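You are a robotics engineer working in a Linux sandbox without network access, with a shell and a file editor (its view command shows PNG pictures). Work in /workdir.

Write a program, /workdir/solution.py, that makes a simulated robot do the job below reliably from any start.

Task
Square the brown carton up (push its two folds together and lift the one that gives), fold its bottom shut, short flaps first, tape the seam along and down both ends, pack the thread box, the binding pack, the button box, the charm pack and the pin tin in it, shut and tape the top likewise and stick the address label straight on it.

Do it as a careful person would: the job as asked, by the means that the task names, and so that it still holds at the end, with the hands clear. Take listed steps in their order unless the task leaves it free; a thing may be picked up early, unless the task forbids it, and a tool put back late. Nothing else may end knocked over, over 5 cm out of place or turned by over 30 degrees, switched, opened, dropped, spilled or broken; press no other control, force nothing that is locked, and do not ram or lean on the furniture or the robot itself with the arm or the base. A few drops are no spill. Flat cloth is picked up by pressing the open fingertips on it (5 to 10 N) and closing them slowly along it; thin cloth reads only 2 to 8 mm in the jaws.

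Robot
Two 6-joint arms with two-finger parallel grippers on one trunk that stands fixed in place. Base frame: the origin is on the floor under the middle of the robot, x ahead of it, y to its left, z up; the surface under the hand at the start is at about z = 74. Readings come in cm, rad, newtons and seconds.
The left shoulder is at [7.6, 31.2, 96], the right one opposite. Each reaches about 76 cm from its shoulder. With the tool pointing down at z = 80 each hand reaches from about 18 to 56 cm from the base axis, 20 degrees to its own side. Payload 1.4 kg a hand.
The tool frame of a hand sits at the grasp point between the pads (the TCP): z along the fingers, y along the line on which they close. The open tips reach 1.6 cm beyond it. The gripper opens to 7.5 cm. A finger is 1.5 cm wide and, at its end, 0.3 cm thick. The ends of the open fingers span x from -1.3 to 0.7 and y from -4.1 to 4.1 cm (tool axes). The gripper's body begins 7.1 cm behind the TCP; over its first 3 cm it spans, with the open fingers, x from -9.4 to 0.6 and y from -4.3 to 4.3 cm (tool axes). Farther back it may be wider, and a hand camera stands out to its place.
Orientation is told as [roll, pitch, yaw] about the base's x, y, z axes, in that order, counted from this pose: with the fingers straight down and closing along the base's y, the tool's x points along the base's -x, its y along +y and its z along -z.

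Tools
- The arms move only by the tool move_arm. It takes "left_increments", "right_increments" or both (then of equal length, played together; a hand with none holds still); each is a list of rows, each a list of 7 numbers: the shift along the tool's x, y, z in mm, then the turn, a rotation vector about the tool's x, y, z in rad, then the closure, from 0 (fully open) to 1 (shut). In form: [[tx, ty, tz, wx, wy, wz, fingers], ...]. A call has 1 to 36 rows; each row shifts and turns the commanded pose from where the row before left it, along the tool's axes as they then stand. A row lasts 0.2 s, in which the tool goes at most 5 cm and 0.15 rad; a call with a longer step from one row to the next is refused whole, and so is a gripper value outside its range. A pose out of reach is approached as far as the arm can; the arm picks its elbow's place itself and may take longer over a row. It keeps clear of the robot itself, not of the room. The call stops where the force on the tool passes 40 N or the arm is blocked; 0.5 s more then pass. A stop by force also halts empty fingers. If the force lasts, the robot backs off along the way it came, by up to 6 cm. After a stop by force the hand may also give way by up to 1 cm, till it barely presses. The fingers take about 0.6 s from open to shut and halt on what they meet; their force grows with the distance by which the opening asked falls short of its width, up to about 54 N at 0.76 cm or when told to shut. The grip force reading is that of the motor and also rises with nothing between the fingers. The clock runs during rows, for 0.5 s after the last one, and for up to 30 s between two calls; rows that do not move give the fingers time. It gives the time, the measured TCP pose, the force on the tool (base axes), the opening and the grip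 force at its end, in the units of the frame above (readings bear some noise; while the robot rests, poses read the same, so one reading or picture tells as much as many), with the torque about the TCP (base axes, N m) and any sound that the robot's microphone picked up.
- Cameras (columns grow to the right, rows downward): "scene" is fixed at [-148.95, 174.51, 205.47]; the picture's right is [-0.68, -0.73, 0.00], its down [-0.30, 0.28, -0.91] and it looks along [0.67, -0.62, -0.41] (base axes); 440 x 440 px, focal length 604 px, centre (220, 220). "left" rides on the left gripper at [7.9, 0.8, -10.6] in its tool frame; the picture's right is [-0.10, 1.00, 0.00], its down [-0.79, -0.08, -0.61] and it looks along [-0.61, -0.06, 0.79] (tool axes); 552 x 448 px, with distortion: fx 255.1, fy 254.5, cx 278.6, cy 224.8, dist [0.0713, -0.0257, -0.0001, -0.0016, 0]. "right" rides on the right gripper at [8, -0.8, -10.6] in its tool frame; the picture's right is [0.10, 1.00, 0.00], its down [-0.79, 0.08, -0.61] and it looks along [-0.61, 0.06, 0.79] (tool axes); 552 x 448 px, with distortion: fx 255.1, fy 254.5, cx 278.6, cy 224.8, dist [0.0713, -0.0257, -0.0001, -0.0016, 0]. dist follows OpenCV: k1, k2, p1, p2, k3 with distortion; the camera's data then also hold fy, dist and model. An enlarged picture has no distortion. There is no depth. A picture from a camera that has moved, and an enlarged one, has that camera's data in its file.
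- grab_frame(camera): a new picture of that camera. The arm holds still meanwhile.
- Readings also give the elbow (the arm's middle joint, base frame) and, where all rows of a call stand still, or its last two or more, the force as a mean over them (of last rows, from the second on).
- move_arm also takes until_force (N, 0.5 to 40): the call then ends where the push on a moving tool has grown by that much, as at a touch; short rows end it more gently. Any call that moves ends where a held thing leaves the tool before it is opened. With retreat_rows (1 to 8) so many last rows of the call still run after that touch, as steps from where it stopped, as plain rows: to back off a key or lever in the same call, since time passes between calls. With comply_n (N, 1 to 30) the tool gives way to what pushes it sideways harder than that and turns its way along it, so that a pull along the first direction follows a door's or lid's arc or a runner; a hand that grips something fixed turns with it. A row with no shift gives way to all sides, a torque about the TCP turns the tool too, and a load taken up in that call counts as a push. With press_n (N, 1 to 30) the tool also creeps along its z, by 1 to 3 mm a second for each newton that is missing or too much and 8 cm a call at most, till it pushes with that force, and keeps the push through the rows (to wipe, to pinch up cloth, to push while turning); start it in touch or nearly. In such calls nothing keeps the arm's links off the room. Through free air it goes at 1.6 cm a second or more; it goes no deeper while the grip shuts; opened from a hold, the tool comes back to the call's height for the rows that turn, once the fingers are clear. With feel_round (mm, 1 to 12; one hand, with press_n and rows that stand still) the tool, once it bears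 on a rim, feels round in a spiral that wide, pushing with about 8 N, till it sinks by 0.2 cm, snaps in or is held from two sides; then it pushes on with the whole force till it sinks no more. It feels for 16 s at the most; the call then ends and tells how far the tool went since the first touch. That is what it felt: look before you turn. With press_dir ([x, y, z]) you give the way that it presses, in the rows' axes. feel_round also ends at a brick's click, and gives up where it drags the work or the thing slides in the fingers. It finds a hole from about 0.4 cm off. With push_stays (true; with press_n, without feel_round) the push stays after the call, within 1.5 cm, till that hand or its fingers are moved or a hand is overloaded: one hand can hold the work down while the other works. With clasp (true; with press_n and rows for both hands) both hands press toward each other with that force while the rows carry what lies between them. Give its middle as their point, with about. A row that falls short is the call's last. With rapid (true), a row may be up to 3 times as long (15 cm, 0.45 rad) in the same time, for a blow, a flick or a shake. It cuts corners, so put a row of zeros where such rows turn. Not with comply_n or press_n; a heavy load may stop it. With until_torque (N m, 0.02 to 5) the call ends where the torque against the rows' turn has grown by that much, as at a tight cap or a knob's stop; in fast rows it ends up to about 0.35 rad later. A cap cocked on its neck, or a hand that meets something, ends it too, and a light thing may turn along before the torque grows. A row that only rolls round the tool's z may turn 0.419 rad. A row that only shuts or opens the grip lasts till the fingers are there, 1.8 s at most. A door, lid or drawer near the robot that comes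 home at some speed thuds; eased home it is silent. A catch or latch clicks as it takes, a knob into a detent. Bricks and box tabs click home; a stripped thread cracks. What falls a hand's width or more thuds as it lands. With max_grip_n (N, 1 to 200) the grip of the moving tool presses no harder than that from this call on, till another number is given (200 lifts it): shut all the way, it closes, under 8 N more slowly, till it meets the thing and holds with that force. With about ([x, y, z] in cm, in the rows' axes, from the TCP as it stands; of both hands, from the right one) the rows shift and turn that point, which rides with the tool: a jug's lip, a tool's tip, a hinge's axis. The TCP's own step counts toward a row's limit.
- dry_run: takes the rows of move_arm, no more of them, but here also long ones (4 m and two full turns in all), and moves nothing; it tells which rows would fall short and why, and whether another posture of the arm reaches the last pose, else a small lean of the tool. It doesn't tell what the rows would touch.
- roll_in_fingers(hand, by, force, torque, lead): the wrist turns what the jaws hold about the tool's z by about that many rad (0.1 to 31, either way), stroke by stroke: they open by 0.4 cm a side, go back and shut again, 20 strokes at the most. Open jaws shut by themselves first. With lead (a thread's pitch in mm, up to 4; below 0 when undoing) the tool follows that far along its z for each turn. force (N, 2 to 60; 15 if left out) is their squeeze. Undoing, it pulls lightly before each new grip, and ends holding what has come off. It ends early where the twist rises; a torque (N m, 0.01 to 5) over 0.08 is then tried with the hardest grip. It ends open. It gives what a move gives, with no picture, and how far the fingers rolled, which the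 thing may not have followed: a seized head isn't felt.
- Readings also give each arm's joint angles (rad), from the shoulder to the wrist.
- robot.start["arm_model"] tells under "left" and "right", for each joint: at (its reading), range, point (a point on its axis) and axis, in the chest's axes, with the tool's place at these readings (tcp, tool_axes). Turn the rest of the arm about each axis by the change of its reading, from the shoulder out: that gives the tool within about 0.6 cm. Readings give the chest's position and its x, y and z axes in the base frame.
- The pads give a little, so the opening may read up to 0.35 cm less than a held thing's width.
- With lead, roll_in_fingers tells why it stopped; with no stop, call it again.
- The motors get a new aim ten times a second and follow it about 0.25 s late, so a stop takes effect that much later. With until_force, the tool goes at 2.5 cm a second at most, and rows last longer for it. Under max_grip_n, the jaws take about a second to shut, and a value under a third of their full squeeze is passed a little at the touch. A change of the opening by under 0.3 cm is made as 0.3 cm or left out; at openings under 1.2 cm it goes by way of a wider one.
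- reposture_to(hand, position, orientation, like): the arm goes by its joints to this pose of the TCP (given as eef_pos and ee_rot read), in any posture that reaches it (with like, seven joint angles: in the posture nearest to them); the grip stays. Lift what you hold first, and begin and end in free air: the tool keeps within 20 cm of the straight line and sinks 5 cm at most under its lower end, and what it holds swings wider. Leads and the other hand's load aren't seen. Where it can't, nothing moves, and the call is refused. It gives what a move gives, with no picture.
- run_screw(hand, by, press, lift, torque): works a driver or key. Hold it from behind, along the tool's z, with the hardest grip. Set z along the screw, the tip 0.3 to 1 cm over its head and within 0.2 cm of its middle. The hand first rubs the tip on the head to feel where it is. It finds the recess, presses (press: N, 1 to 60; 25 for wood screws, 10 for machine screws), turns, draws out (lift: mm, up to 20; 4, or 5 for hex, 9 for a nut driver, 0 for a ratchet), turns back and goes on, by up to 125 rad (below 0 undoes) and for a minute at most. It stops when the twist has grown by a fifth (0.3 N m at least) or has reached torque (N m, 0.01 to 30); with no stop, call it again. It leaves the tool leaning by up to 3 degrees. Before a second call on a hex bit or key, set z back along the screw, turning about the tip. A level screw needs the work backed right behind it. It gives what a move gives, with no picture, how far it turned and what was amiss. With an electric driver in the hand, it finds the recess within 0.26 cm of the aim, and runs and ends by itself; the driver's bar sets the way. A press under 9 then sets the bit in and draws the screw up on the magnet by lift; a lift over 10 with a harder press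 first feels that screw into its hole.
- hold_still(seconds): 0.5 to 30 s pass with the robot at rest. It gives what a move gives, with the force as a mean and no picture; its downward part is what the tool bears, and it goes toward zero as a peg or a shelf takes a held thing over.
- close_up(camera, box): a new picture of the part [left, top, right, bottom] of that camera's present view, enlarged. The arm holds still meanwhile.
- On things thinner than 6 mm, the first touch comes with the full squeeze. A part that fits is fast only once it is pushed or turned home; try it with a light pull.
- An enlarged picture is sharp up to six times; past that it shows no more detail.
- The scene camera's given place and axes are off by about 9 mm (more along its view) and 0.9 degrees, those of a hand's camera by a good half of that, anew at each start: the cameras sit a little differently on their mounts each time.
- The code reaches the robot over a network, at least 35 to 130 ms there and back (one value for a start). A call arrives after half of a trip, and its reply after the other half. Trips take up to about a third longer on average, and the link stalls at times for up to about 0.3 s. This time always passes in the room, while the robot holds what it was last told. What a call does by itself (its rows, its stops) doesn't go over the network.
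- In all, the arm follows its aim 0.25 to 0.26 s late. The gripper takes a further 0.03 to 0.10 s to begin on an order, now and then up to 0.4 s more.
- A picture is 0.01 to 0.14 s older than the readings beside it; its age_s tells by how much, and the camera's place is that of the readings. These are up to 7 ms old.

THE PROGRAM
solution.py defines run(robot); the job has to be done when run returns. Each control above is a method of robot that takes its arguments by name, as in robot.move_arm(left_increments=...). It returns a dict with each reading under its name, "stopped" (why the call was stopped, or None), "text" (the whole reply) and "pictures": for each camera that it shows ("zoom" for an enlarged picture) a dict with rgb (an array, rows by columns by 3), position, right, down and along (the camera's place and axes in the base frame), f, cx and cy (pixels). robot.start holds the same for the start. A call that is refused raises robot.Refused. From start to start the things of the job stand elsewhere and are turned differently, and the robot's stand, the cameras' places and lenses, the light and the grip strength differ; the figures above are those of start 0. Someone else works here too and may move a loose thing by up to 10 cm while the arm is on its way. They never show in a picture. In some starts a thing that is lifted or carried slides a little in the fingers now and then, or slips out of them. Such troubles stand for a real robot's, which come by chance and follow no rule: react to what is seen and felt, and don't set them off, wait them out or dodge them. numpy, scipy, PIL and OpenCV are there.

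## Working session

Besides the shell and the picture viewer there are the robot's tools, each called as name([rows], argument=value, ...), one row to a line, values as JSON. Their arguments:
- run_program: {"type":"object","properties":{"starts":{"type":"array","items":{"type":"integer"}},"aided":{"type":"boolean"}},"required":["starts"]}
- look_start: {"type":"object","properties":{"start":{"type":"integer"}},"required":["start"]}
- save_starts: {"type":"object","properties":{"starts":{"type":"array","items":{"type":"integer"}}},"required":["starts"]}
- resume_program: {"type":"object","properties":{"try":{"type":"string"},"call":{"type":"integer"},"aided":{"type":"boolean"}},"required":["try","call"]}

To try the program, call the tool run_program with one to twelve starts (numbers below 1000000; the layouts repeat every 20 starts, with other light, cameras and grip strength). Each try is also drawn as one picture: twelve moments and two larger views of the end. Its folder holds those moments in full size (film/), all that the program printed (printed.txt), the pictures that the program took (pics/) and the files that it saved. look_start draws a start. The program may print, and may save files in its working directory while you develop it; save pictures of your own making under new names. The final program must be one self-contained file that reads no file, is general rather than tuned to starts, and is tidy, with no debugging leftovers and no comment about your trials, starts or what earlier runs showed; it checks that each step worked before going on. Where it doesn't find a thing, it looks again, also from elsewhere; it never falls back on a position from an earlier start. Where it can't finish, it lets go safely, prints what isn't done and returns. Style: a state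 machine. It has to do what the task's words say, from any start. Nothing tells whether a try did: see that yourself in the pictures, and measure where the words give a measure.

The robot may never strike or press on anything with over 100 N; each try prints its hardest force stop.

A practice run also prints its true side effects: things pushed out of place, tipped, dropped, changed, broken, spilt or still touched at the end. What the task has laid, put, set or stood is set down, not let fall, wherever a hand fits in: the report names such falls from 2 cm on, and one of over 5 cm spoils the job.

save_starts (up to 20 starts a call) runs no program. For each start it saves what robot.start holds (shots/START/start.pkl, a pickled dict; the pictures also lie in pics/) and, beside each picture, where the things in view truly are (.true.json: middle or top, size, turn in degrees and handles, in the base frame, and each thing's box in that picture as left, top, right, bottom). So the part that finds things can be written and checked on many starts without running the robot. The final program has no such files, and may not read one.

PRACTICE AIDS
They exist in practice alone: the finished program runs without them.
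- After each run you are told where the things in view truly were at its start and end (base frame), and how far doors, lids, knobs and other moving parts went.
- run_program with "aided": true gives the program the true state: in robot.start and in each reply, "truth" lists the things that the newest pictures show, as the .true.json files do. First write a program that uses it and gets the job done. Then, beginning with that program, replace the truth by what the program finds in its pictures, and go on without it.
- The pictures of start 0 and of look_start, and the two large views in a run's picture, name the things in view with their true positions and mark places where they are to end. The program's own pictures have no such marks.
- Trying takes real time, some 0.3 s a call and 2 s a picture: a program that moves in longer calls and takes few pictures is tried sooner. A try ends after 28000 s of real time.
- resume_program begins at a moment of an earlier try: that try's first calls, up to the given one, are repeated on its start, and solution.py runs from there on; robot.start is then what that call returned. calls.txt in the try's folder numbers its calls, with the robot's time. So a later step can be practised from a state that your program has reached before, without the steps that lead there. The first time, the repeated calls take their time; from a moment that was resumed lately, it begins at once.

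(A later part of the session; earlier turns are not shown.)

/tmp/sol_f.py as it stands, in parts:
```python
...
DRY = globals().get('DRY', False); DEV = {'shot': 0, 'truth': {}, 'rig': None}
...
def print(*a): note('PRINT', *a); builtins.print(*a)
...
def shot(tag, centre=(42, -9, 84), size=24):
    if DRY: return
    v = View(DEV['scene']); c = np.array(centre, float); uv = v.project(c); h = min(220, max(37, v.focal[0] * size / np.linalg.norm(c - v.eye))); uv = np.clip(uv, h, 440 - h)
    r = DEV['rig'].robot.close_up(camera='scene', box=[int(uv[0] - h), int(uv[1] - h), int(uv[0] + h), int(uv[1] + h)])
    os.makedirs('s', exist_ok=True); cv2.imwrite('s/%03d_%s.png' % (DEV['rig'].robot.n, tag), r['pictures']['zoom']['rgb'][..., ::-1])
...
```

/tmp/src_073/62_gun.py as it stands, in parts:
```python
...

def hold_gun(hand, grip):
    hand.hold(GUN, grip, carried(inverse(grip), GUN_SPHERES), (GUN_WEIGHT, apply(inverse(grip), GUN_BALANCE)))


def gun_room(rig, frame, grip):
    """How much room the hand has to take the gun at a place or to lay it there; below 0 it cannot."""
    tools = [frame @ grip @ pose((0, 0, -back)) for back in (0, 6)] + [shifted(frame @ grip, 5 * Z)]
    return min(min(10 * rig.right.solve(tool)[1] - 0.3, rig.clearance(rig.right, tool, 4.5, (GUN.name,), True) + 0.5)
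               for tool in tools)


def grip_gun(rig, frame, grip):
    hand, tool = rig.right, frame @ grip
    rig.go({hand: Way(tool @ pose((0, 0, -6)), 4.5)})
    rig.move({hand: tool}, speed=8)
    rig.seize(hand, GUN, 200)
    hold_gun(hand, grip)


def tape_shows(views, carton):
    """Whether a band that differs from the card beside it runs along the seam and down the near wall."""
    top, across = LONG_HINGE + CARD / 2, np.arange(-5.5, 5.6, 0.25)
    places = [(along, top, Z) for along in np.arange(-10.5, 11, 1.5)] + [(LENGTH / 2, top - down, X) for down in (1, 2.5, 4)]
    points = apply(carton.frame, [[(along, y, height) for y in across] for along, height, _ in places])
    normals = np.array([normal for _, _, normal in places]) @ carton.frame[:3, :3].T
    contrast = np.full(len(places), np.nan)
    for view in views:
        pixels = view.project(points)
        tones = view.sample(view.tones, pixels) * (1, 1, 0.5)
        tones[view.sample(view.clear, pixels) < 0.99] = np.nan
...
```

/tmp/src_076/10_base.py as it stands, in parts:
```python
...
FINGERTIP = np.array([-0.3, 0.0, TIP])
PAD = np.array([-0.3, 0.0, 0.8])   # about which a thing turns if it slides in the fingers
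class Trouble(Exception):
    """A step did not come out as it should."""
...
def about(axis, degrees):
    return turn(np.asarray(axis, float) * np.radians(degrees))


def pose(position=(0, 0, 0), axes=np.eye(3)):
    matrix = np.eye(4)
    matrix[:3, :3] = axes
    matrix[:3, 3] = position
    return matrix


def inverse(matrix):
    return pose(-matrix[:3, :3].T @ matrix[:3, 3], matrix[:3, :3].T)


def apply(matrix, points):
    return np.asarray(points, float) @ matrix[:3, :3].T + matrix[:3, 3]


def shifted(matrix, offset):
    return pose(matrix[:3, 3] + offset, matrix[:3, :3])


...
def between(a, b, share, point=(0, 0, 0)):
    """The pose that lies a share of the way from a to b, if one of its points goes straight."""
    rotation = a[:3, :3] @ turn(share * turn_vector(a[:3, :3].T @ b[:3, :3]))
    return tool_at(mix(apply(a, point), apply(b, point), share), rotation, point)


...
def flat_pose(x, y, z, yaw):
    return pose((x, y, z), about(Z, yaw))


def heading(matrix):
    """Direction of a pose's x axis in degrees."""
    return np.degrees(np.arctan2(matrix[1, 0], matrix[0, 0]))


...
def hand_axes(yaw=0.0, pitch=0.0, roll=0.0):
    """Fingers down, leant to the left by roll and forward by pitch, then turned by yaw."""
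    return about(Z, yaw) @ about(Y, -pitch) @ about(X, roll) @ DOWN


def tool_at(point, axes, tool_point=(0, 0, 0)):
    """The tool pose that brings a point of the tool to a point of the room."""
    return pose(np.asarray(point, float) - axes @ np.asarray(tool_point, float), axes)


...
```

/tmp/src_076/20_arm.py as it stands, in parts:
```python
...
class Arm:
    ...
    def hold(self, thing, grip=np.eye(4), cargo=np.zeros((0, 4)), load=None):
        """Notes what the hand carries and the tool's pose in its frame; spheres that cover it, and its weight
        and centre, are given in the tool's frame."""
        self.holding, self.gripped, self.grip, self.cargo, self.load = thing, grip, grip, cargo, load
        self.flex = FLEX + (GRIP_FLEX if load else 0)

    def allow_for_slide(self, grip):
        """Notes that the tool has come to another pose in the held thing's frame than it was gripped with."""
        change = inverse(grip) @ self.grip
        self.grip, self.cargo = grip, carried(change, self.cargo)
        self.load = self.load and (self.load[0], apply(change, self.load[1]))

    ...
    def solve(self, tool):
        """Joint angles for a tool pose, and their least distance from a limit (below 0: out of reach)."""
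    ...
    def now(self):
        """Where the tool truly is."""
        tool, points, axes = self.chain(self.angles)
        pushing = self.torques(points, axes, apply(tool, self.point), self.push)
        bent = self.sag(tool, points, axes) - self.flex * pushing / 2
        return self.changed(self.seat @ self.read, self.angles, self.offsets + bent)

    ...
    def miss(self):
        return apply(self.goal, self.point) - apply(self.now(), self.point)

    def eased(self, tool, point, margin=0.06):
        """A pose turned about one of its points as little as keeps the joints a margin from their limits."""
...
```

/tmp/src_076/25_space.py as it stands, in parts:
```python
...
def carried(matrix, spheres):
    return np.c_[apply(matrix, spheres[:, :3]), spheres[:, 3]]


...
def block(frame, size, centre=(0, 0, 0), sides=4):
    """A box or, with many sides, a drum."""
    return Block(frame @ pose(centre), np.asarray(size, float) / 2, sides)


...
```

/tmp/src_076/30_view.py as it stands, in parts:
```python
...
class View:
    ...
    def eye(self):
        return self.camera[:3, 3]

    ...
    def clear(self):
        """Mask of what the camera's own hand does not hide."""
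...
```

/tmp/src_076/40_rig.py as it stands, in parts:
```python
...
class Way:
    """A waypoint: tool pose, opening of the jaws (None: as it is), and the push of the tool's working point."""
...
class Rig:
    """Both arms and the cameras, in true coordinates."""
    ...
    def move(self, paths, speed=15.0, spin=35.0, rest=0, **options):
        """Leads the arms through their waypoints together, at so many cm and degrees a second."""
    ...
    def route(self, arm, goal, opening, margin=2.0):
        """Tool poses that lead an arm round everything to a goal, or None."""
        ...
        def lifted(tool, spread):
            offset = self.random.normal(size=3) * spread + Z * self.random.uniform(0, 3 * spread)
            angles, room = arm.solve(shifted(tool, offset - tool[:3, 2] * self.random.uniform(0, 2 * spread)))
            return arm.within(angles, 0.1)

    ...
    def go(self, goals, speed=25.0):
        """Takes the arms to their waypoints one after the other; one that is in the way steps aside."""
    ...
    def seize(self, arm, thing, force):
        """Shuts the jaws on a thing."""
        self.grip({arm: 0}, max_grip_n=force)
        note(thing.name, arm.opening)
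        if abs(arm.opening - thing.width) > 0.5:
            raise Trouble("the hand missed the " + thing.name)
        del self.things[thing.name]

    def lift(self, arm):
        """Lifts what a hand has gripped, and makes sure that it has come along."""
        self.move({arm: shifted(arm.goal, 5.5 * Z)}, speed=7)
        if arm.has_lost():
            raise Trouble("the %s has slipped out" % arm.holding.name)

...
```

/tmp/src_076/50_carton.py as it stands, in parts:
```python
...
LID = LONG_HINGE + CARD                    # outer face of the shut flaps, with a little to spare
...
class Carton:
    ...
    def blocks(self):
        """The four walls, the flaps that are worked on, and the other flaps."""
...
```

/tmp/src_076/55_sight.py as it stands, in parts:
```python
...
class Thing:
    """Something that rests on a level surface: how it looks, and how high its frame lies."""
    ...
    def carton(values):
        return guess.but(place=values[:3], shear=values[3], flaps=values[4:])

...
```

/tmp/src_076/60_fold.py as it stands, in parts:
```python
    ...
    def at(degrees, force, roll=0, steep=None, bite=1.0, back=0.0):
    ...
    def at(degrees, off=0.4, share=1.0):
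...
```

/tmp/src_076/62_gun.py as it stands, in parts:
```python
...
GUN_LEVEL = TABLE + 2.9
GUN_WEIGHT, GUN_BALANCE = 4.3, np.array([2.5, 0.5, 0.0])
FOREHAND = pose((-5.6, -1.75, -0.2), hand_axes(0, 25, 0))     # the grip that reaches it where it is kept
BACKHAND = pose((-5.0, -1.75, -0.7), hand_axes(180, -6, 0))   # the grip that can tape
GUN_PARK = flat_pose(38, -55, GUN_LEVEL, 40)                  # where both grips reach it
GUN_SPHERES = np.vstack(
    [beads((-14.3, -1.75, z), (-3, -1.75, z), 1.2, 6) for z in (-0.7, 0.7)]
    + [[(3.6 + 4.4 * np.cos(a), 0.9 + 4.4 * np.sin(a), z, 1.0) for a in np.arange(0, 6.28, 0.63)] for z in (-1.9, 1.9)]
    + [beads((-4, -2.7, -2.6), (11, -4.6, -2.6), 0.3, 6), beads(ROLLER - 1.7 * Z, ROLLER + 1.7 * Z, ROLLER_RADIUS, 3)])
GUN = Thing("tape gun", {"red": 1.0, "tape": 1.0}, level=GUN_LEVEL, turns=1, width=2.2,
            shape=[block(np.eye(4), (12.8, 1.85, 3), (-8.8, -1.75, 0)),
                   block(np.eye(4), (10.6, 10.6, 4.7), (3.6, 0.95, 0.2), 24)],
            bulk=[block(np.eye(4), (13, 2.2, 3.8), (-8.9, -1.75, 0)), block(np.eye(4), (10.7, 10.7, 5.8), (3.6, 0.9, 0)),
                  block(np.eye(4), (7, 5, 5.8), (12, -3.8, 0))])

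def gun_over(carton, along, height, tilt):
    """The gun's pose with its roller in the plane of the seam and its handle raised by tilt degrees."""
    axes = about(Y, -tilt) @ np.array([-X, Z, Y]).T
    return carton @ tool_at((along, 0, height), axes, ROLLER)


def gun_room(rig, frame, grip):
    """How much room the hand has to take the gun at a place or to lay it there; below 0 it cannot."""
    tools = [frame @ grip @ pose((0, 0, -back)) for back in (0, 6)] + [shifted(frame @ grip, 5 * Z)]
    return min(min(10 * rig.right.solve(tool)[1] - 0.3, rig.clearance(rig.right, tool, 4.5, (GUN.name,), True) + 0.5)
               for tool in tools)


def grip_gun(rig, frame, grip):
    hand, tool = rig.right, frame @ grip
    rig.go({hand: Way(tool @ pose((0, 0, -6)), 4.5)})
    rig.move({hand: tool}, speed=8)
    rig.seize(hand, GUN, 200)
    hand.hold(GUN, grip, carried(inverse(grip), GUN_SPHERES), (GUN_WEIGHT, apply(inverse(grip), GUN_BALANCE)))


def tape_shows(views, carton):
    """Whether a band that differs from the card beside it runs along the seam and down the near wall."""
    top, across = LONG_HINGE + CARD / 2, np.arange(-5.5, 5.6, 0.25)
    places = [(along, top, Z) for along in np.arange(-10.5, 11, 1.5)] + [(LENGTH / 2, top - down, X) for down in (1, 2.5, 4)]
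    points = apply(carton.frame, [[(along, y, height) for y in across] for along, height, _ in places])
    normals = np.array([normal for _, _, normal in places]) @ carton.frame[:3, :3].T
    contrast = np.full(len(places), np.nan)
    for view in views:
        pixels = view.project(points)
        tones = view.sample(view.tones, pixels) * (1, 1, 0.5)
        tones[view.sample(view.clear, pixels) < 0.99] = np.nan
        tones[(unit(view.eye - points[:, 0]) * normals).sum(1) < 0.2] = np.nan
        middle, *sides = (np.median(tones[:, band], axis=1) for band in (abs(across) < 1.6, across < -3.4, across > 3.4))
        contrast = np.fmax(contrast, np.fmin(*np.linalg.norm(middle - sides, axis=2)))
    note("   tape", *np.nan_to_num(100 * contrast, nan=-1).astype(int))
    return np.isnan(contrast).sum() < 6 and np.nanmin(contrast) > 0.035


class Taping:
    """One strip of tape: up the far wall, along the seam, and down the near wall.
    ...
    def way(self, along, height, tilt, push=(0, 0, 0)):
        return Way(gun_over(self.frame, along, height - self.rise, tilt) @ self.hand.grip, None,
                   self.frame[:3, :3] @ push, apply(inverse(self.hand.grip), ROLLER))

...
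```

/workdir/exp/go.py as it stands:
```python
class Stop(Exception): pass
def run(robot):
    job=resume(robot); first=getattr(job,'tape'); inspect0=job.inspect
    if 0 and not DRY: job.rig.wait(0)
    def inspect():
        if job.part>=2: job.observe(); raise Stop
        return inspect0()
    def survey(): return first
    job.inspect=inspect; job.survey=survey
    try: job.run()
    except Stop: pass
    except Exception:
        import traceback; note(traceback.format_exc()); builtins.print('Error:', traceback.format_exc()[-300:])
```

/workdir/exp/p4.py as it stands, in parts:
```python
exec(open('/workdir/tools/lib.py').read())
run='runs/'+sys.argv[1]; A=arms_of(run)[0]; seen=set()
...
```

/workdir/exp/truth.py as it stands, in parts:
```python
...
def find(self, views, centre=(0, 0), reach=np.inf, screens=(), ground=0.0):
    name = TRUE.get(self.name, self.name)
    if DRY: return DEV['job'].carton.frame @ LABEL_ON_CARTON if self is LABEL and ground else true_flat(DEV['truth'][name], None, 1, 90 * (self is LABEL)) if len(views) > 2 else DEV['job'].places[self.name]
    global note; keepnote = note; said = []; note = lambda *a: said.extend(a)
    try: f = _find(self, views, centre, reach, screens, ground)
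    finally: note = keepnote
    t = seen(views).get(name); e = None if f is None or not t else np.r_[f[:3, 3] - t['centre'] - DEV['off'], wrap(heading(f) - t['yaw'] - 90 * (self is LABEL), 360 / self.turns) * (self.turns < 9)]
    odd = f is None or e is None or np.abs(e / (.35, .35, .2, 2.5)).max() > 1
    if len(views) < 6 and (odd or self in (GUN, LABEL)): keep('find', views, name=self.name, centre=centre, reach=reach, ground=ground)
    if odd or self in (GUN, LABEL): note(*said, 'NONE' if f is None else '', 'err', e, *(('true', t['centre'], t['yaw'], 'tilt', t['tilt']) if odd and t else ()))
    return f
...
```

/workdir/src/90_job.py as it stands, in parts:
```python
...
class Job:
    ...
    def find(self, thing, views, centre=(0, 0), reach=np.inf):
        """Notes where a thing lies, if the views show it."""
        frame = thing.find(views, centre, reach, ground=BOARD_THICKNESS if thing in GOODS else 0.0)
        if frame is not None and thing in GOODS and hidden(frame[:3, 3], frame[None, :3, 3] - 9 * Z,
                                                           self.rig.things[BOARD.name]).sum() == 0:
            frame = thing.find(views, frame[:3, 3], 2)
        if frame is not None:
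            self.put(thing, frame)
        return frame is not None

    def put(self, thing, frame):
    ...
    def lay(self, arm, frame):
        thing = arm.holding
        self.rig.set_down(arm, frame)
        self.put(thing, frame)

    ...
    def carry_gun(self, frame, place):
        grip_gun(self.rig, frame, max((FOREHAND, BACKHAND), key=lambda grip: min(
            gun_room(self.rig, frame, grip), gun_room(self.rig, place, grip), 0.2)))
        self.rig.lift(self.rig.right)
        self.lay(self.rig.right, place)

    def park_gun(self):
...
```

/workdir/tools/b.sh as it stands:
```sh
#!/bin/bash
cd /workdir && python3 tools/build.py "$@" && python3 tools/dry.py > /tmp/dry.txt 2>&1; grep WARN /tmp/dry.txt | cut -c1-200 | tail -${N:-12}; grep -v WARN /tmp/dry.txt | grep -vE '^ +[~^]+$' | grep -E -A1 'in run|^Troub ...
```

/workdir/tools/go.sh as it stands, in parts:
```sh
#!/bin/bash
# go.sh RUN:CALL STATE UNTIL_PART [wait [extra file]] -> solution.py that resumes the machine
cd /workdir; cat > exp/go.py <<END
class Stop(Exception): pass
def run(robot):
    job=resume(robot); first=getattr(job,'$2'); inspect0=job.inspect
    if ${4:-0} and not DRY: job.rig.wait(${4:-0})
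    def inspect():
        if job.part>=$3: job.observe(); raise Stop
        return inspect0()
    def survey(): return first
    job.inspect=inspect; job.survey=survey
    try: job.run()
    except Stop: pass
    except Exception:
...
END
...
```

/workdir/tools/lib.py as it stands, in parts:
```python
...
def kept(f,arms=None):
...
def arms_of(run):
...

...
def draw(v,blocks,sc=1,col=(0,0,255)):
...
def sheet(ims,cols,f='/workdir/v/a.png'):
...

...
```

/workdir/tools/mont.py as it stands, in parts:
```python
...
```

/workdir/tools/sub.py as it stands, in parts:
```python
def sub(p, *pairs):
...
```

```bash
cd /workdir && python3 - <<'END'
exec(open('tools/sub.py').read())
sub('src/62_gun.py',("""

def gun_over(""","""OVERTURNED_GUN = Thing(GUN.name, {**GUN.colours, "grey": 1.0, "wood": 0.5}, level=GUN_LEVEL, turns=1,   # its side plate is up
                       shape=[block(np.eye(4), (12.8, 1.85, 3), (-8.8, 1.75, -0.8)),
                              block(np.eye(4), (10.6, 10.6, 4.7), (3.6, -0.95, -0.1), 24),
                              block(flat_pose(1.3, 0.4, 2.6, 0), (10.2, 5.8, 0.2)),
                              block(flat_pose(7.75, 0.7, 2.6, 41.5), (6.5, 3.3, 0.2)),
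                              block(flat_pose(4.2, 2.9, 2.6, 4.2), (16, 2, 0.2))])


def gun_over("""),
("""def grip_gun(rig, frame, grip):
    hand, tool = rig.right, frame @ grip
    rig.go({hand: Way(tool @ pose((0, 0, -6)), 4.5)})
    rig.move({hand: tool}, speed=8)
    rig.seize(hand, GUN, 200)
    hand.hold(GUN, grip, carried(inverse(grip), GUN_SPHERES), (GUN_WEIGHT, apply(inverse(grip), GUN_BALANCE)))
""","""def hold_gun(hand, grip):
    hand.hold(GUN, grip, carried(inverse(grip), GUN_SPHERES), (GUN_WEIGHT, apply(inverse(grip), GUN_BALANCE)))


def grip_gun(rig, frame, grip, force=200):
    hand, tool = rig.right, frame @ grip
    rig.go({hand: Way(tool @ pose((0, 0, -6)), 4.5)})
    rig.move({hand: tool}, speed=8)
    rig.seize(hand, GUN, force)
    hold_gun(hand, grip)


def hang_gun(rig, frame, place):
    \"\"\"Lifts the overturned gun by the end of its handle, so lightly that it swings down in the fingers.

    Set down from there, it goes on turning the same way and comes to lie on its proper side.
    \"\"\"
    def grip(degrees, yaw):
        return tool_at((-11, -1.75, 0.5), about(Y, -degrees) @ hand_axes(yaw), PAD)

    hand = rig.right
    first, yaw = max(product((180, 165, 150), (0, 180)), key=lambda option: min(
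        gun_room(rig, frame, grip(*option)), gun_room(rig, place, grip(38, option[1])), 0.2))
    note("hang", first, yaw, gun_room(rig, frame, grip(first, yaw)), gun_room(rig, place, grip(38, yaw)))
    grip_gun(rig, frame, grip(first, yaw), 20)
    rig.move({hand: shifted(hand.goal, 23 * Z)}, speed=6)
    hold_gun(hand, grip(38, yaw))
    hand.allow_for_slide(grip(first - 68, yaw))
"""))
sub('src/90_job.py',("""            frame = thing.find(views, frame[:3, 3], 2)
""","""            frame = thing.find(views, frame[:3, 3], 2)
        if frame is None and thing is GUN:
            frame = OVERTURNED_GUN.find(views, centre, reach)
            frame = None if frame is None else frame @ pose(axes=about(X, 180))
"""),
("""        grip_gun(self.rig, frame, max((FOREHAND, BACKHAND), key=lambda grip: min(
            gun_room(self.rig, frame, grip), gun_room(self.rig, place, grip), 0.2)))
        self.rig.lift(self.rig.right)
        self.lay(self.rig.right, place)
""","""        rig = self.rig
        if frame[2, 2] < 0:
            hang_gun(rig, frame, place)
            self.places[GUN.name] = place
        else:
            grip_gun(rig, frame, max((FOREHAND, BACKHAND), key=lambda grip: min(
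                gun_room(rig, frame, grip), gun_room(rig, place, grip), 0.2)))
            rig.lift(rig.right)
        self.lay(rig.right, place)
"""))
END
cat > /tmp/f2.py <<'END'
exec(open('/workdir/tools/lib.py').read())
R='/workdir/runs/073_start37'; A,mat=arms_of(R); ims=[]
def note(*a): print(*a)
for n in (242,244,246,248,250,154,29):
    d=kept(R+'/k/%03d_find.pkl'%n,A); v=d['views'][0]; t0=time.time()
    F=OVERTURNED_GUN.find([v],d['centre'],d['reach']); print(n,F is not None,'%.1fs'%(time.time()-t0))
    if F is not None and len(ims)<2: ims.append(draw(v,OVERTURNED_GUN.blocks(F))[:330])
sheet(ims,2)
# reach
rig=Rig.__new__(Rig); rig.left,rig.right=rig.arms=A; rig.things={}
def grip(degrees,yaw): return tool_at((-11,-1.75,0.5),about(Y,-degrees)@hand_axes(yaw),PAD)
print([[round(gun_room(rig,GUN_PARK,grip(p,yaw)),1) for p in (0,15,25,32,38,44)] for yaw in (0,180)])
for x,y in ((41,-50),(35,-35),(35,-55),(48,-45)):
    out=[]
    for h in range(0,360,30):
        F=flat_pose(x,y,GUN_LEVEL,h)@pose(axes=about(X,180))
        o=[(p,yaw) for p in (180,165,150) for yaw in (0,180) if gun_room(rig,F,grip(p,yaw))>0]
        up=[q for q in o if A[1].solve(A[1].eased(shifted(F@grip(*q),23*Z),FINGERTIP))[1]>0]
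        out.append('%d:%d/%d'%(h,len(up),len(o)))
    print(x,y,*out)
END
python3 /tmp/f2.py
```

```text
   find tape gun [ 42.65 -49.34 141.4 ] 136 0.8499838684102614 0.89491236 -0.64610344
242 True 0.2s
   find tape gun [ 42.64 -49.22 141.57] 144 0.8341489572103332 0.8024825 -0.6958496
244 True 0.2s
   find tape gun [ 42.65 -49.34 141.43] 136 0.8510467161377557 0.89468247 -0.64569366
246 True 0.2s
   find tape gun [ 42.65 -49.34 141.43] 136 0.8510467161377557 0.89468247 -0.64569366
248 True 0.2s
   find tape gun [ 42.65 -49.34 141.43] 136 0.8510467161377557 0.89468247 -0.64569366
250 True 0.2s
   find tape gun [ 44.53 -51.49 199.44] 146 0.5029024777796445 0.5291044 -0.4447836
154 False 0.2s
   find tape gun [ 60.84 -34.61  58.83] 142 0.2490428768355271 0.7811907 -0.807118
29 False 0.2s
[[np.float64(3.1), np.float64(3.0), np.float64(2.9), np.float64(2.1), np.float64(1.3), np.float64(0.4)], [np.float64(3.1), np.float64(3.0), np.float64(2.9), np.float64(2.3), np.float64(1.5), np.float64(0.4)]]
41 -50 0:3/3 30:6/6 60:6/6 90:1/1 120:0/0 150:0/0 180:0/0 210:1/1 240:4/4 270:6/6 300:3/3 330:3/3
35 -35 0:1/1 30:3/3 60:6/6 90:4/4 120:2/2 150:1/1 180:1/1 210:2/2 240:2/2 270:5/5 300:6/6 330:1/1
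35 -55 0:4/4 30:6/6 60:3/3 90:1/1 120:0/0 150:0/0 180:1/1 210:1/1 240:6/6 270:6/6 300:3/3 330:2/2
48 -45 0:3/3 30:5/5 60:6/6 90:2/2 120:0/0 150:0/0 180:0/0 210:0/0 240:1/2 270:6/6 300:5/5 330:3/3
```

View /workdir/v/a.png

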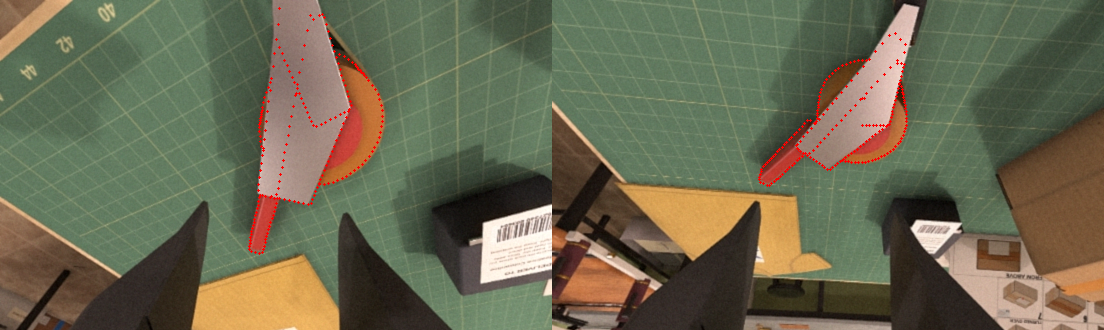

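```bash
cd /workdir && python3 - <<'END'
exec(open('tools/sub.py').read())
s=open('src/62_gun.py').read(); a=s.index("    hand = rig.right\n    first, yaw"); b=s.index("def tape_shows")
s=s[:a]+'''    def lifted(yaw):
        tools = [shifted(frame @ pose(ahead * X) @ grip(180, yaw), 23 * Z) for ahead in (12, 20, 4, 27)]
        return max(tools, key=lambda tool: min(hand.solve(tool)[1], 0.1))

    hand = rig.right
    degrees, yaw = max(product((180, 165, 195, 150, 210, 218), (0, 180)), key=lambda option: min(
        gun_room(rig, frame, grip(*option)), 10 * hand.solve(lifted(option[1]))[1], 0.2))
    note("hang", degrees, yaw, gun_room(rig, frame, grip(degrees, yaw)), hand.solve(lifted(yaw))[1])
    grip_gun(rig, frame, grip(degrees, yaw), 20)
    rig.move({hand: [between(shifted(hand.goal, 12 * Z), lifted(yaw), share) for share in (0.2, 1)]}, speed=6)
    hold_gun(hand, grip(38, yaw))
    hand.allow_for_slide(grip(112, yaw))


'''+s[b:]
open('src/62_gun.py','w').write(s)
END
cat > /tmp/f3.py <<'END'
exec(open('/workdir/tools/lib.py').read())
R='/workdir/runs/073_start37'; A,mat=arms_of(R); hand=A[1]
rig=Rig.__new__(Rig); rig.left,rig.right=rig.arms=A; rig.things={}
class Done(Exception): pass
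def note(*a): raise Done(a)
for x,y in ((41,-50),(35,-35),(35,-55),(48,-45),(45,-58),(30,-25)):
    out=[]
    for h in range(0,360,24):
        F=flat_pose(x,y,GUN_LEVEL,h)@pose(axes=about(X,180))
        try: hang_gun(rig,F,GUN_PARK)
        except Done as e: a=e.args[0]; out.append('%d:%s'%(h,'%d'%a[1] if min(a[3:])>0 else 'G' if a[3]<0 else 'L'))
    print(x,y,*out)
END
python3 /tmp/f3.py
```

```text
41 -50 0:180 24:180 48:L 72:L 96:180 120:195 144:195 168:195 192:195 216:L 240:L 264:L 288:L 312:L 336:180
35 -35 0:180 24:180 48:180 72:180 96:180 120:180 144:180 168:180 192:180 216:180 240:180 264:180 288:180 312:180 336:180
35 -55 0:180 24:180 48:180 72:180 96:180 120:195 144:195 168:195 192:180 216:L 240:L 264:180 288:180 312:180 336:180
48 -45 0:L 24:L 48:L 72:L 96:G 120:195 144:210 168:210 192:210 216:L 240:L 264:L 288:L 312:L 336:L
45 -58 0:L 24:L 48:L 72:L 96:L 120:210 144:210 168:L 192:L 216:L 240:L 264:L 288:G 312:L 336:L
30 -25 0:180 24:195 48:180 72:180 96:180 120:180 144:180 168:180 192:180 216:180 240:180 264:180 288:180 312:180 336:180
```

```bash
cd /workdir && python3 - <<'END'
s=open('src/62_gun.py').read(); a=s.index("    def lifted(yaw)"); b=s.index("def tape_shows")
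s=s[:a]+'''    hand = rig.right
    degrees, yaw = max(product((180, 165, 195, 150, 210, 218), (0, 180)),
                       key=lambda option: min(gun_room(rig, frame, grip(*option)), 0.2))
    offset = (frame[:3, 3] - hand.base)[:2]
    lifted = pose((*hand.base[:2] + offset * min(1, 33 / np.hypot(*offset)), GUN_LEVEL + 23), (frame @ grip(180, yaw))[:3, :3])
    note("hang", degrees, yaw, gun_room(rig, frame, grip(degrees, yaw)), hand.solve(hand.eased(lifted, FINGERTIP))[1])
    grip_gun(rig, frame, grip(degrees, yaw), 20)
    rig.move({hand: [between(shifted(hand.goal, 9 * Z), lifted, share) for share in (0.25, 1)]}, speed=6)
    hold_gun(hand, grip(38, yaw))
    hand.allow_for_slide(grip(112, yaw))


'''+s[b:]
open('src/62_gun.py','w').write(s)
END
python3 /tmp/f3.py
python3 - <<'END'
exec(open('/workdir/tools/sub.py').read())
sub('/workdir/exp/truth.py',("    if DRY: return DEV['job'].carton.frame @ LABEL_ON","    if DRY and self is GUN and os.environ.get('FLIP') and DEV.setdefault('flips', []).append(1) is None and len(DEV['flips']) == 1: return None\n    if DRY and self is OVERTURNED_GUN: return flat_pose(*eval(os.environ['FLIP'])[:2], GUN_LEVEL, eval(os.environ['FLIP'])[2])\n    if DRY: return DEV['job'].carton.frame @ LABEL_ON"))
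END
cat > exp/e38.py <<'END'
_move=Rig.move
def move(self,paths,*a,**k):
    r=_move(self,paths,*a,**k)
    if self.right.holding is GUN and not DRY and DEV['job'].visits[DEV['job'].key(DEV['job'].park_gun)]:
        shot('g',self.right.now()[:3,3]-8*Z,26); t=DEV['truth']['red tape gun']; note('   gun',t['centre'],t['yaw'],t['tilt'],'miss',self.right.miss(),self.right.opening)
    return r
Rig.move=move
END
FLIP=42.6,-49.3,141 tools/go.sh 073_start37:240 tape 2 0 exp/e38.py; grep "hang\|STATE\|PRINT" /tmp/dry/log.txt | tail -12
```

```text
41 -50 0:180 24:180 48:180 72:180 96:180 120:195 144:195 168:195 192:195 216:180 240:180 264:180 288:180 312:180 336:180
35 -35 0:180 24:180 48:180 72:180 96:180 120:180 144:180 168:180 192:180 216:180 240:180 264:180 288:180 312:180 336:180
35 -55 0:180 24:180 48:180 72:180 96:180 120:195 144:195 168:195 192:180 216:180 240:180 264:180 288:180 312:180 336:180
48 -45 0:180 24:180 48:180 72:180 96:180 120:195 144:210 168:210 192:210 216:195 240:180 264:180 288:180 312:180 336:180
45 -58 0:180 24:180 48:180 72:180 96:210 120:210 144:210 168:210 192:210 216:195 240:180 264:180 288:180 312:180 336:180
30 -25 0:180 24:195 48:180 72:180 96:180 120:180 144:180 168:180 192:180 216:180 240:180 264:180 288:180 312:180 336:180
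WARN [('travel_dev', 2424), ('travel', 818)] {'right eased6': -22.3}
WARN [('lay', 2228), ('set_down', 881)] {'right eased6': -22.1}
dry ok, t=183
240 STATE 1 5 survey 1
240 STATE 1 5 tape 3
241 STATE 1 5 park_gun 1
242 hang 195 0 1.96 0.06
253 STATE 1 5 inspect 6
256 STATE 1 5 tape 4
311 STATE 1 5 check_tape 1
315 STATE 2 5 inspect 1
```

```bash
cd /workdir && sed -n 42,66p tools/dry.py | cut -c1-260
```

```text
        S={}
        for x in self.arms:
            st=SEEN[x.name][i] if x.name in SEEN else before[x.name]; E=x.eased(st[1],x.point); S[x.name]=G['body'](x,E,7.5*(1-st[3])); m=(6-np.degrees(G['gap'](E,st[1])[1]))/10
            if x.name in SEEN:
                w[x.name+' eased6']=min(w.get(x.name+' eased6',9),m*10)
                if S[x.name] is not None:
                    for key,b in room.items(): w[x.name+' '+key]=min(w.get(x.name+' '+key,9),G['distance_to_blocks'](S[x.name],b))
                    if 'carton' in self.things and sys._getframe(1).f_code.co_name=='travel':
                        T=S[x.name]; T=T[np.linalg.norm(T[:,:3]-st[1][:3,3],axis=1)>5.5]; w[x.name+' carton']=min(w.get(x.name+' carton',9),G['distance_to_blocks'](T,self.things['carton'])+.4)
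        if all(v is not None for v in S.values()): w['arms']=min(w.get('arms',9),G['distance_between'](S['left'],S['right'])-.5)
    for i in range(n):
        C=[G['body'](x,x.seat@(SEEN[x.name][i][0] if x.name in SEEN else x.command),7.5*(1-x.closure)) for x in self.arms]
        if all(c is not None for c in C):
            n0=len(self.right.cargo); R=np.delete(C[1],np.s_[len(C[1])-17-n0:len(C[1])-17],0)
            w['links-4']=min(w.get('links-4',9),G['distance_between'](C[0][-13:],R)-4,G['distance_between'](C[0],R[-13:])-4)
    if sys._getframe(1).f_code.co_name!='travel':
        for k,v in w.items():
            if v<G.setdefault('WORST',{}).get(k,(9,))[0]: G['WORST'][k]=(round(float(v),1),next(f.function for f in __import__('inspect').stack()[1:] if f.function not in('insist','grip','roll','lay','lift','lift_off','seize')))
    bad={k:round(float(v),1) for k,v in w.items() if v<0.6}
    if bad:
        import traceback; print('WARN',[(f.name,f.lineno) for f in traceback.extract_stack()[:-1] if f.filename=='solution.py'][-2:],bad)
    return r
G['Rig'].move=move
now0=G['Arm'].now; G['Arm'].now=lambda a: a.goal if hasattr(a,'goal') else now0(a)
G['Calibration'].settle=lambda s,v:True
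```

```bash
cd /workdir && cat > /tmp/f4.py <<'END'
exec(open('/workdir/tools/lib.py').read())
R='/workdir/runs/073_start37'; A,mat=arms_of(R); hand=A[1]
def grip(degrees,yaw): return tool_at((-11,-1.75,0.5),about(Y,-degrees)@hand_axes(yaw),PAD)
print(hand.limits.T)
for place in (GUN_PARK,flat_pose(35,-52,GUN_LEVEL,55),flat_pose(36,-53,GUN_LEVEL,50)):
 for yaw in (0,180):
  for p in (38,25):
    hold_gun(hand,grip(p,yaw)); hand.allow_for_slide(grip(112,yaw)); arm=hand; frame=place
    tool, end = frame @ arm.gripped, apply(arm.grip, max(arm.cargo[:, :3], key=np.linalg.norm))
    offsets = [apply(frame, end) - apply(tool @ inverse(between(arm.grip, arm.gripped, share, PAD)), end) for share in (0, 0.3, 0.65)]
    T=[shifted(tool,offsets[0]+4*Z)]+[shifted(tool,o) for o in offsets]+[tool]
    print(place[:2,3],yaw,p,T[0][:3,3],hand.solve(T[0])[0],np.array([hand.solve(t)[1] for t in T]))
END
python3 /tmp/f4.py
```

```text
[[-2.58 -1.54  0.49 -1.54  0.03 -2.06]
 [ 3.02  2.06  3.05  1.54  3.11  2.06]]
[ 38. -55.] 0 38 [ 43.21 -52.91 106.89] [-0.7   0.74  0.3   1.79  0.93 -1.36] [-0.3  -0.06 -0.    0.19  0.26]
[ 38. -55.] 0 25 [ 47.57 -49.25 108.25] [-0.5   0.74 -0.76  1.76  1.18 -1.16] [-1.25 -0.41 -0.08  0.22  0.39]
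[ 38. -55.] 180 38 [ 46.08 -50.51 104.8 ] [-0.78  0.58  1.07  1.44  0.92  1.68] [0.05 0.22 0.16 0.23 0.41]
[ 38. -55.] 180 25 [ 50.59 -46.72 105.28] [-0.58  0.71  0.73  1.59  1.16  1.89] [-0.1   0.1   0.11  0.27  0.55]
[ 35. -52.] 0 38 [ 39.49 -48.63 106.89] [-0.68  0.59  0.74  1.88  0.92 -1.66] [-0.4  -0.17 -0.18 -0.01 -0.03]
[ 35. -52.] 0 25 [ 42.76 -43.97 108.25] [-0.44  0.67  0.46  1.92  1.15 -1.38] [-0.43 -0.15 -0.11  0.12  0.12]
[ 35. -52.] 180 38 [ 41.64 -45.57 104.8 ] [-0.77  0.5   1.19  1.58  0.93  1.37] [-0.09  0.07 -0.03  0.02  0.17]
[ 35. -52.] 180 25 [ 45.02 -40.75 105.28] [-0.55  0.46  1.12  1.55  1.15  1.64] [-0.06  0.12  0.03  0.14  0.39]
[ 36. -53.] 0 38 [ 40.77 -50.04 106.89] [-0.69  0.66  0.63  1.87  0.92 -1.56] [-0.38 -0.13 -0.12  0.05  0.06]
[ 36. -53.] 0 25 [ 44.43 -45.68 108.25] [-0.46  0.69  0.07  1.86  1.16 -1.31] [-0.42 -0.18 -0.1   0.15  0.21]
[ 36. -53.] 180 38 [ 43.17 -47.17 104.8 ] [-0.77  0.53  1.15  1.54  0.92  1.48] [-0.05  0.12  0.03  0.08  0.24]
[ 36. -53.] 180 25 [ 46.96 -42.66 105.28] [-0.56  0.53  1.01  1.55  1.15  1.72] [-0.06  0.12  0.06  0.18  0.44]
```

```bash
cd /workdir && python3 - <<'END'
s=open('/tmp/f4.py').read()
s=s.replace("(GUN_PARK,flat_pose(35,-52,GUN_LEVEL,55),flat_pose(36,-53,GUN_LEVEL,50))","[flat_pose(x,y,GUN_LEVEL,h) for x,y in ((38,-55),(42,-52),(42,-55)) for h in (0,10,20)]").replace("(0,180)","(0,)").replace("(38,25)","(38,)").replace("place[:2,3],","place[:2,3],round(heading(place)),")
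exec(s)
END
```

```text
[[-2.58 -1.54  0.49 -1.54  0.03 -2.06]
 [ 3.02  2.06  3.05  1.54  3.11  2.06]]
[ 38. -55.] 0 0 38 [ 43.34 -56.75 106.89] [-0.72  0.46  0.99  1.18  1.16 -0.61] [0.31 0.5  0.67 0.94 0.73]
[ 38. -55.] 10 0 38 [ 43.56 -55.8  106.89] [-0.72  0.51  0.89  1.3   1.08 -0.78] [0.19 0.39 0.54 0.78 0.88]
[ 38. -55.] 20 0 38 [ 43.61 -54.82 106.89] [-0.71  0.58  0.77  1.44  1.01 -0.96] [0.05 0.26 0.38 0.59 0.65]
[ 42. -52.] 0 0 38 [ 47.34 -53.75 106.89] [-0.6   0.51  0.92  1.16  1.22 -0.5 ] [0.33 0.53 0.74 0.9  0.68]
[ 42. -52.] 10 0 38 [ 47.56 -52.8  106.89] [-0.6   0.57  0.82  1.26  1.13 -0.66] [0.22 0.43 0.62 0.9  0.85]
[ 42. -52.] 20 0 38 [ 47.61 -51.82 106.89] [-0.6   0.64  0.69  1.41  1.06 -0.84] [0.08 0.31 0.47 0.72 0.82]
[ 42. -55.] 0 0 38 [ 47.34 -56.75 106.89] [-0.66  0.63  0.72  1.26  1.19 -0.55] [0.22 0.46 0.7  1.01 0.8 ]
[ 42. -55.] 10 0 38 [ 47.56 -55.8  106.89] [-0.66  0.72  0.56  1.4   1.11 -0.72] [0.07 0.35 0.56 0.84 0.97]
[ 42. -55.] 20 0 38 [ 47.61 -54.82 106.89] [-0.66  0.76  0.28  1.51  1.03 -0.9 ] [-0.21  0.21  0.4   0.64  0.77]
```

```bash
cd /workdir && python3 - <<'END'
exec(open('tools/sub.py').read())
sub('src/62_gun.py',("def hang_gun(rig, frame, place):","def hang_gun(rig, frame):"),
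("    Set down from there, it goes on turning the same way and comes to lie on its proper side.\n","    Set down at the place that is returned, it goes on turning the same way and comes to lie on its proper side.\n"),
("    hand.allow_for_slide(grip(112, yaw))\n","    hand.allow_for_slide(grip(112, yaw))\n    return GUN_PARK if yaw else GUN_PARK @ pose(axes=about(Z, -35))\n"))
sub('src/90_job.py',("""            hang_gun(rig, frame, place)
            self.places[GUN.name] = place
""","""            place = self.places[GUN.name] = hang_gun(rig, frame)
"""))
END
FLIP=35,-35,300 tools/go.sh 073_start37:240 tape 2 0 exp/e38.py;  grep "hang" /tmp/dry/log.txt | tail -1; FLIP=42.6,-49.3,141 tools/go.sh 073_start37:240 tape 2 0 exp/e38.py; grep "hang\|STATE\|PRINT" /tmp/dry/log.txt | tail -9
```

```text
dry ok, t=212
242 hang 180 0 1.89 0.06
dry ok, t=209
241 STATE 1 5 park_gun 1
242 hang 195 0 1.96 0.06
253 STATE 1 5 inspect 6
256 STATE 1 5 tape 4
257 STATE 1 5 park_gun 2
268 STATE 1 5 inspect 7
271 STATE 1 5 tape 5
325 STATE 1 5 check_tape 1
329 STATE 2 5 inspect 1
```

```bash
cd /workdir && cat > exp/e38.py <<'END'
_move=Rig.move
def move(self,paths,*a,**k):
    if self.right.holding is GUN and not DRY and self.right.gripped[0,3]<-9 and self.right in paths:
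        P=paths[self.right]
        for w in (P if isinstance(P,list) and len(P)<6 else [P]):
            r=_move(self,{self.right:w},*a,**k)
            shot('g',self.right.now()[:3,3]-8*Z,26); t=DEV['truth']['red tape gun']; note('   gun',t['centre'],t['yaw'],t['tilt'],'tool',self.right.now()[:3,3],'miss',self.right.miss(),self.right.opening)
        return r
    return _move(self,paths,*a,**k)
Rig.move=move
END
FLIP=42.6,-49.3,141 tools/go.sh 073_start37:240 tape 2 0 exp/e38.py
```

```text
dry ok, t=209
```

resume_program(try="073_start37", call=240, aided=true)

```text
start 37: the program ran to its end; ended at 687 s after 136 calls; force stops 0; side effects: none; picture: runs/079_start37/film.png
truly, at the start (base frame, cm): thread box middle [56.0, 25.0, 76.1], turned -90.0 degrees; brown carton inside top [35.0, -8.5, 82.3], turned -90.0 degrees; binding pack middle [47.0, 25.0, 75.6], turned -90.0 degrees; button box middle [38.0, 26.0, 75.9], turned -90.0 degrees; charm pack middle [53.0, 14.3, 75.8], turned -90.0 degrees; pin tin middle [41.0, 14.5, 75.7], turned -90.0 degrees; address label middle [59.9, -31.0, 81.5], turned -90.0 degrees; brown carton front bottom flap middle [30.4, -8.5, 74.2], turned to 0.0 degrees (shut 90.0, open 0.0); brown carton left bottom flap middle [30.8, -5.0, 74.8], turned to 0.0 degrees (shut 90.0, open 0.0); brown carton left wall middle [39.5, -5.0, 74.8], turned to 2.0 degrees (shut 90.0, open 0.0); brown carton back bottom flap middle [30.4, -24.5, 75.1], turned to 0.0 degrees (shut 90.0, open 0.0); brown carton back wall middle [39.5, -24.5, 75.1], turned to 178.0 degrees (shut 90.0, open 0.0); brown carton right bottom flap middle [30.8, -28.0, 74.5], turned to -0.0 degrees (shut 90.0, open 0.0); brown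 carton left top flap middle [48.2, -5.0, 74.8], turned to 0.0 degrees (shut 90.0, open 0.0); brown carton front top flap middle [48.6, -8.5, 74.2], turned to 0.0 degrees (shut 90.0, open 0.0); brown carton right wall middle [39.5, -28.0, 74.5], turned to 2.0 degrees (shut 90.0, open 0.0)
truly, at the end (base frame, cm): brown carton middle [40.5, -17.5, 87.1], turned -27.0 degrees; thread box middle [56.0, 25.0, 76.1], turned -90.0 degrees; brown carton inside top [44.2, -10.2, 91.6], turned -27.0 degrees; button box middle [38.0, 26.0, 75.9], turned -90.0 degrees; charm pack middle [53.0, 14.3, 75.8], turned -90.0 degrees; address label middle [59.9, -31.0, 81.5], turned -90.0 degrees; brown carton left bottom flap middle [37.6, -7.0, 91.8], turned to 91.0 degrees (shut 90.0, open 0.0); brown carton front bottom flap middle [42.3, -13.9, 92.2], turned to 90.3 degrees (shut 90.0, open 0.0); brown carton left wall middle [34.1, -5.0, 87.1], turned to 87.6 degrees (shut 90.0, open 0.0); brown carton back bottom flap middle [46.6, -6.8, 92.2], turned to 90.3 degrees (shut 90.0, open 0.0); brown carton back wall middle [48.5, -3.2, 87.1], turned to 92.4 degrees (shut 90.0, open 0.0); brown carton right bottom flap middle [51.3, -13.7, 91.7], turned to 91.5 degrees (shut 90.0, open 0.0); brown carton left top flap middle [34.1, -5.0, 78.4], turned to -0.0 degrees (shut 90.0, open 0.0); brown carton front top flap middle [40.5, -17.5, 78.0], turned to 0.4 degrees (shut 90.0, open 0.0); brown carton right wall middle [54.9, -15.6, 87.1], turned to 87.6 degrees (shut 90.0, open 0.0); brown carton back top flap middle [48.4, -3.3, 78.0], turned to 1.1 degrees (shut 90.0, open 0.0)
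truly, parts that move: brown carton front bottom flap turns from 90 (shut) to 0 (open) degrees: 0 at the start, -2 to 90.3 on the way, 90.3 at the end; brown carton left bottom flap turns from 90 (shut) to 0 (open) degrees: 0 at the start, 0 to 152.1 on the way, 91 at the end; brown carton left wall turns from 90 (shut) to 0 (open) degrees: 2 at the start, 2 to 95.5 on the way, 87.6 at the end; brown carton back bottom flap turns from 90 (shut) to 0 (open) degrees: 0 at the start, -3.6 to 90.3 on the way, 90.3 at the end; brown carton back wall turns from 90 (shut) to 0 (open) degrees: 178 at the start, 45 to 178 on the way, 92.4 at the end; brown carton right bottom flap turns from 90 (shut) to 0 (open) degrees: -0 at the start, -0 to 152.4 on the way, 91.5 at the end; brown carton left top flap turns from 90 (shut) to 0 (open) degrees: 0 at the start, 0 to 0 on the way, -0 at the end; brown carton front top flap turns from 90 (shut) to 0 (open) degrees: 0 at the start, 0 to 6.9 on the way, 0.4 at the end
```

```bash
cd /workdir && grep -v "roll \|slid " runs/079_start37/log.txt | cut -c1-190 | head -40; python3 tools/mont.py v/a.png 4 0.6 $(ls runs/079_start37/s/*_g.png | head -12) >/dev/null 2>&1; ls runs/079_start37/s | tr '\n' ' '
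```

```text
240 STATE 1 5 survey 1
240 STATE 1 5 tape 3
242    find tape gun (29.97 -42.55 172.1) 45 0.35 0.14 -0.45 NONE err None true (41.3 -49.6 76.7) 141.00 tilt 176
242    find tape gun (42.64 -49.33 141.5) 136 0.85 0.90 -0.65  err (0.29 0.01 0.2 0.47) true (41.3 -49.6 76.7) 141.00 tilt 176
242 STATE 1 5 park_gun 1
244    find tape gun (33.73 -38.39 139.4) 45 0.44 0.38 -0.18 NONE err None true (41.3 -49.6 76.7) 141.00 tilt 176
244    find tape gun (42.62 -49.36 141) 123 0.89 0.89 -0.61  err (0.27 -0.02 0.2 0.04) true (41.3 -49.6 76.7) 141.00 tilt 176
244 hang 195 0 1.96 0.06
248 tape gun 2.20
250    gun (38.3 -47.5 83) 141.00 153 tool (45.4 -53.95 89.25) miss (0.71 -0.43 0.32) 2.20
252    gun (32.3 -42 88.7) 140.00 116 tool (35.15 -45.27 99.59) miss (-0.01 -0.14 0.31) 2.20
254    gun (45.9 -54.6 96.7) 2.00 79 tool (43.39 -56.23 107.3) miss (0.08 -0.04 -0.4) 2.20
256    gun (45.9 -54.6 92) 6.00 79 tool (43.5 -56.24 102.7) miss (-0.03 -0.04 0.2) 2.20
258    gun (39.1 -55.9 89) -3.00 75 tool (35.96 -57.41 99.46) miss (-0.93 0.41 -1.46) 2.20
260    gun (38.2 -58.7 85.1) -3.00 42 tool (30.07 -59.7 91.66) miss (-1.71 2.2 -2.84) 2.24
262    gun (37.6 -56.8 78.5) 4.00 8 tool (27.6 -59.33 79.31) miss (-1.19 1.61 -1.44) 2.20
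265 STATE 1 5 inspect 6
270 carton stands (44.55 -9.59 150.6) sh 3 fl (90 90 90 90) un (0 0 0 0) q 0.86 | err (0.04 0.11 -0.13) sh 1 (-1 -2 -0 -0) res 0.09
270 STATE 1 5 tape 4
272    find tape gun (37.86 -56.18 3.09) 128 0.82 0.83 -0.24  err (0.31 0.06 0 1.09)
272 STATE 1 5 park_gun 2
274    find tape gun (37.86 -56.21 3.04) 126 0.81 0.83 -0.25  err (0.31 0.03 0 1.04)
278 tape gun 2.17
284 STATE 1 5 inspect 7
289 carton stands (44.55 -9.59 150.7) sh 3 fl (90 90 90 90) un (0 0 0 0) q 0.86 | err (0.04 0.11 -0.07) sh 1 (-1 -2 -0 -0) res 0.09
289 STATE 1 5 tape 5
291    find tape gun (38.18 -55.04 39.96) 146 0.86 0.91 -0.18  err (0.33 0.1 0 0.96)
295 tape gun 2.17
299 shut (1.74 -1.35 0.27)
334    ! heard: rip, rip
357    ! heard: snap
357 cut 52
359 whole True
366 STATE 1 5 check_tape 1
372 carton stands (45.58 -9.96 153.2) sh 3 fl (90 90 90 90) un (0 0 0 0) q 0.85 | err (0.05 0.13 0.3) sh 0 (-1 -2 -0 -0) res 0.09
372    tape 51 42 41 39 37 33 32 29 26 28 31 35 37 41 8 54 52 53
372 STATE 2 5 inspect 1
376 carton stands (45.55 -10.01 153) sh 3 fl (90 90 90 90) un (0 0 0 0) q 0.86 | err (0.03 0.08 0.1) sh 0 (-1 -2 -0 -0) res 0.09
250_g.png 252_g.png 254_g.png 256_g.png 258_g.png 260_g.png 262_g.png 
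```

View /workdir/v/a.png

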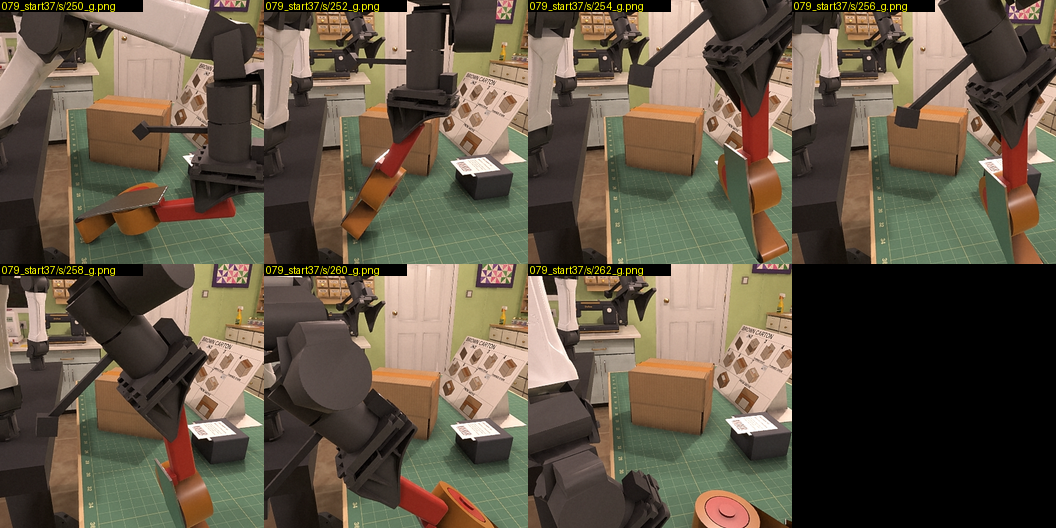

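```bash
cd /workdir && python3 - <<'END'
exec(open('tools/sub.py').read())
sub('src/62_gun.py',("grip(112, yaw)","grip(116, yaw)"))
sub('src/40_rig.py',("""        tool, end = frame @ arm.gripped, apply(arm.grip, max(arm.cargo[:, :3], key=np.linalg.norm))
""","""        tool = frame @ arm.gripped
        end = max(apply(arm.grip, arm.cargo[:, :3]), key=lambda at: np.linalg.norm(at - arm.grip[:3, 3]) - 0.2 * at[2])
"""))
END
cat > exp/e39.py <<'END'
FR=list(FRACTIONS)
def far_half(self):
    rig,hand=self.rig,self.hand
    if not FR: raise Stop
    f=FR.pop(0); rig.go({hand:self.way(self.END+4,LID-5,58)})
    tools=rig.route(hand,shifted(GUN_PARK@hand.gripped,4*Z),hand.opening); k=int(f*len(tools))
    ways=[Way(t,None if i<k else 3.2 if i<k+2 else 0) for i,t in enumerate(tools[:k+4])]
    F=tools[k]@inverse(hand.grip); note('DROP',f,k,len(tools),F[:3,3],'z',F[:3,2],'x',F[:3,0])
    rig.move({hand:ways},speed=18,spin=42,rest=4)
    if not DRY:
        shot('d',(38,-28,80),34); t=DEV['truth']['red tape gun']; note('   landed',t['centre'],t['yaw'],t['tilt'],hand.opening)
    else: hand.opening=0
    DEV['job'].visits.clear()
    raise Trouble('dropped')
Taping.far_half=far_half; Taping.shut_flaps=lambda s:None
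END
ls runs/077_start46/cp | sort -n | tr '\n' ' ' | cut -c1-200; grep "STATE.* tape" runs/077_start46/log.txt
```

```text
27.pkl 39.pkl 44.pkl 55.pkl 61.pkl 73.pkl 79.pkl 89.pkl 94.pkl 110.pkl 116.pkl 125.pkl 130.pkl 167.pkl 173.pkl 250.pkl 256.pkl 260.pkl 269.pkl 275.pkl 286.pkl 291.pkl 307.pkl 312.pkl 314.pkl 320.pkl 3
173 STATE 1 5 tape 1
514 STATE 3 0 tape 1
```

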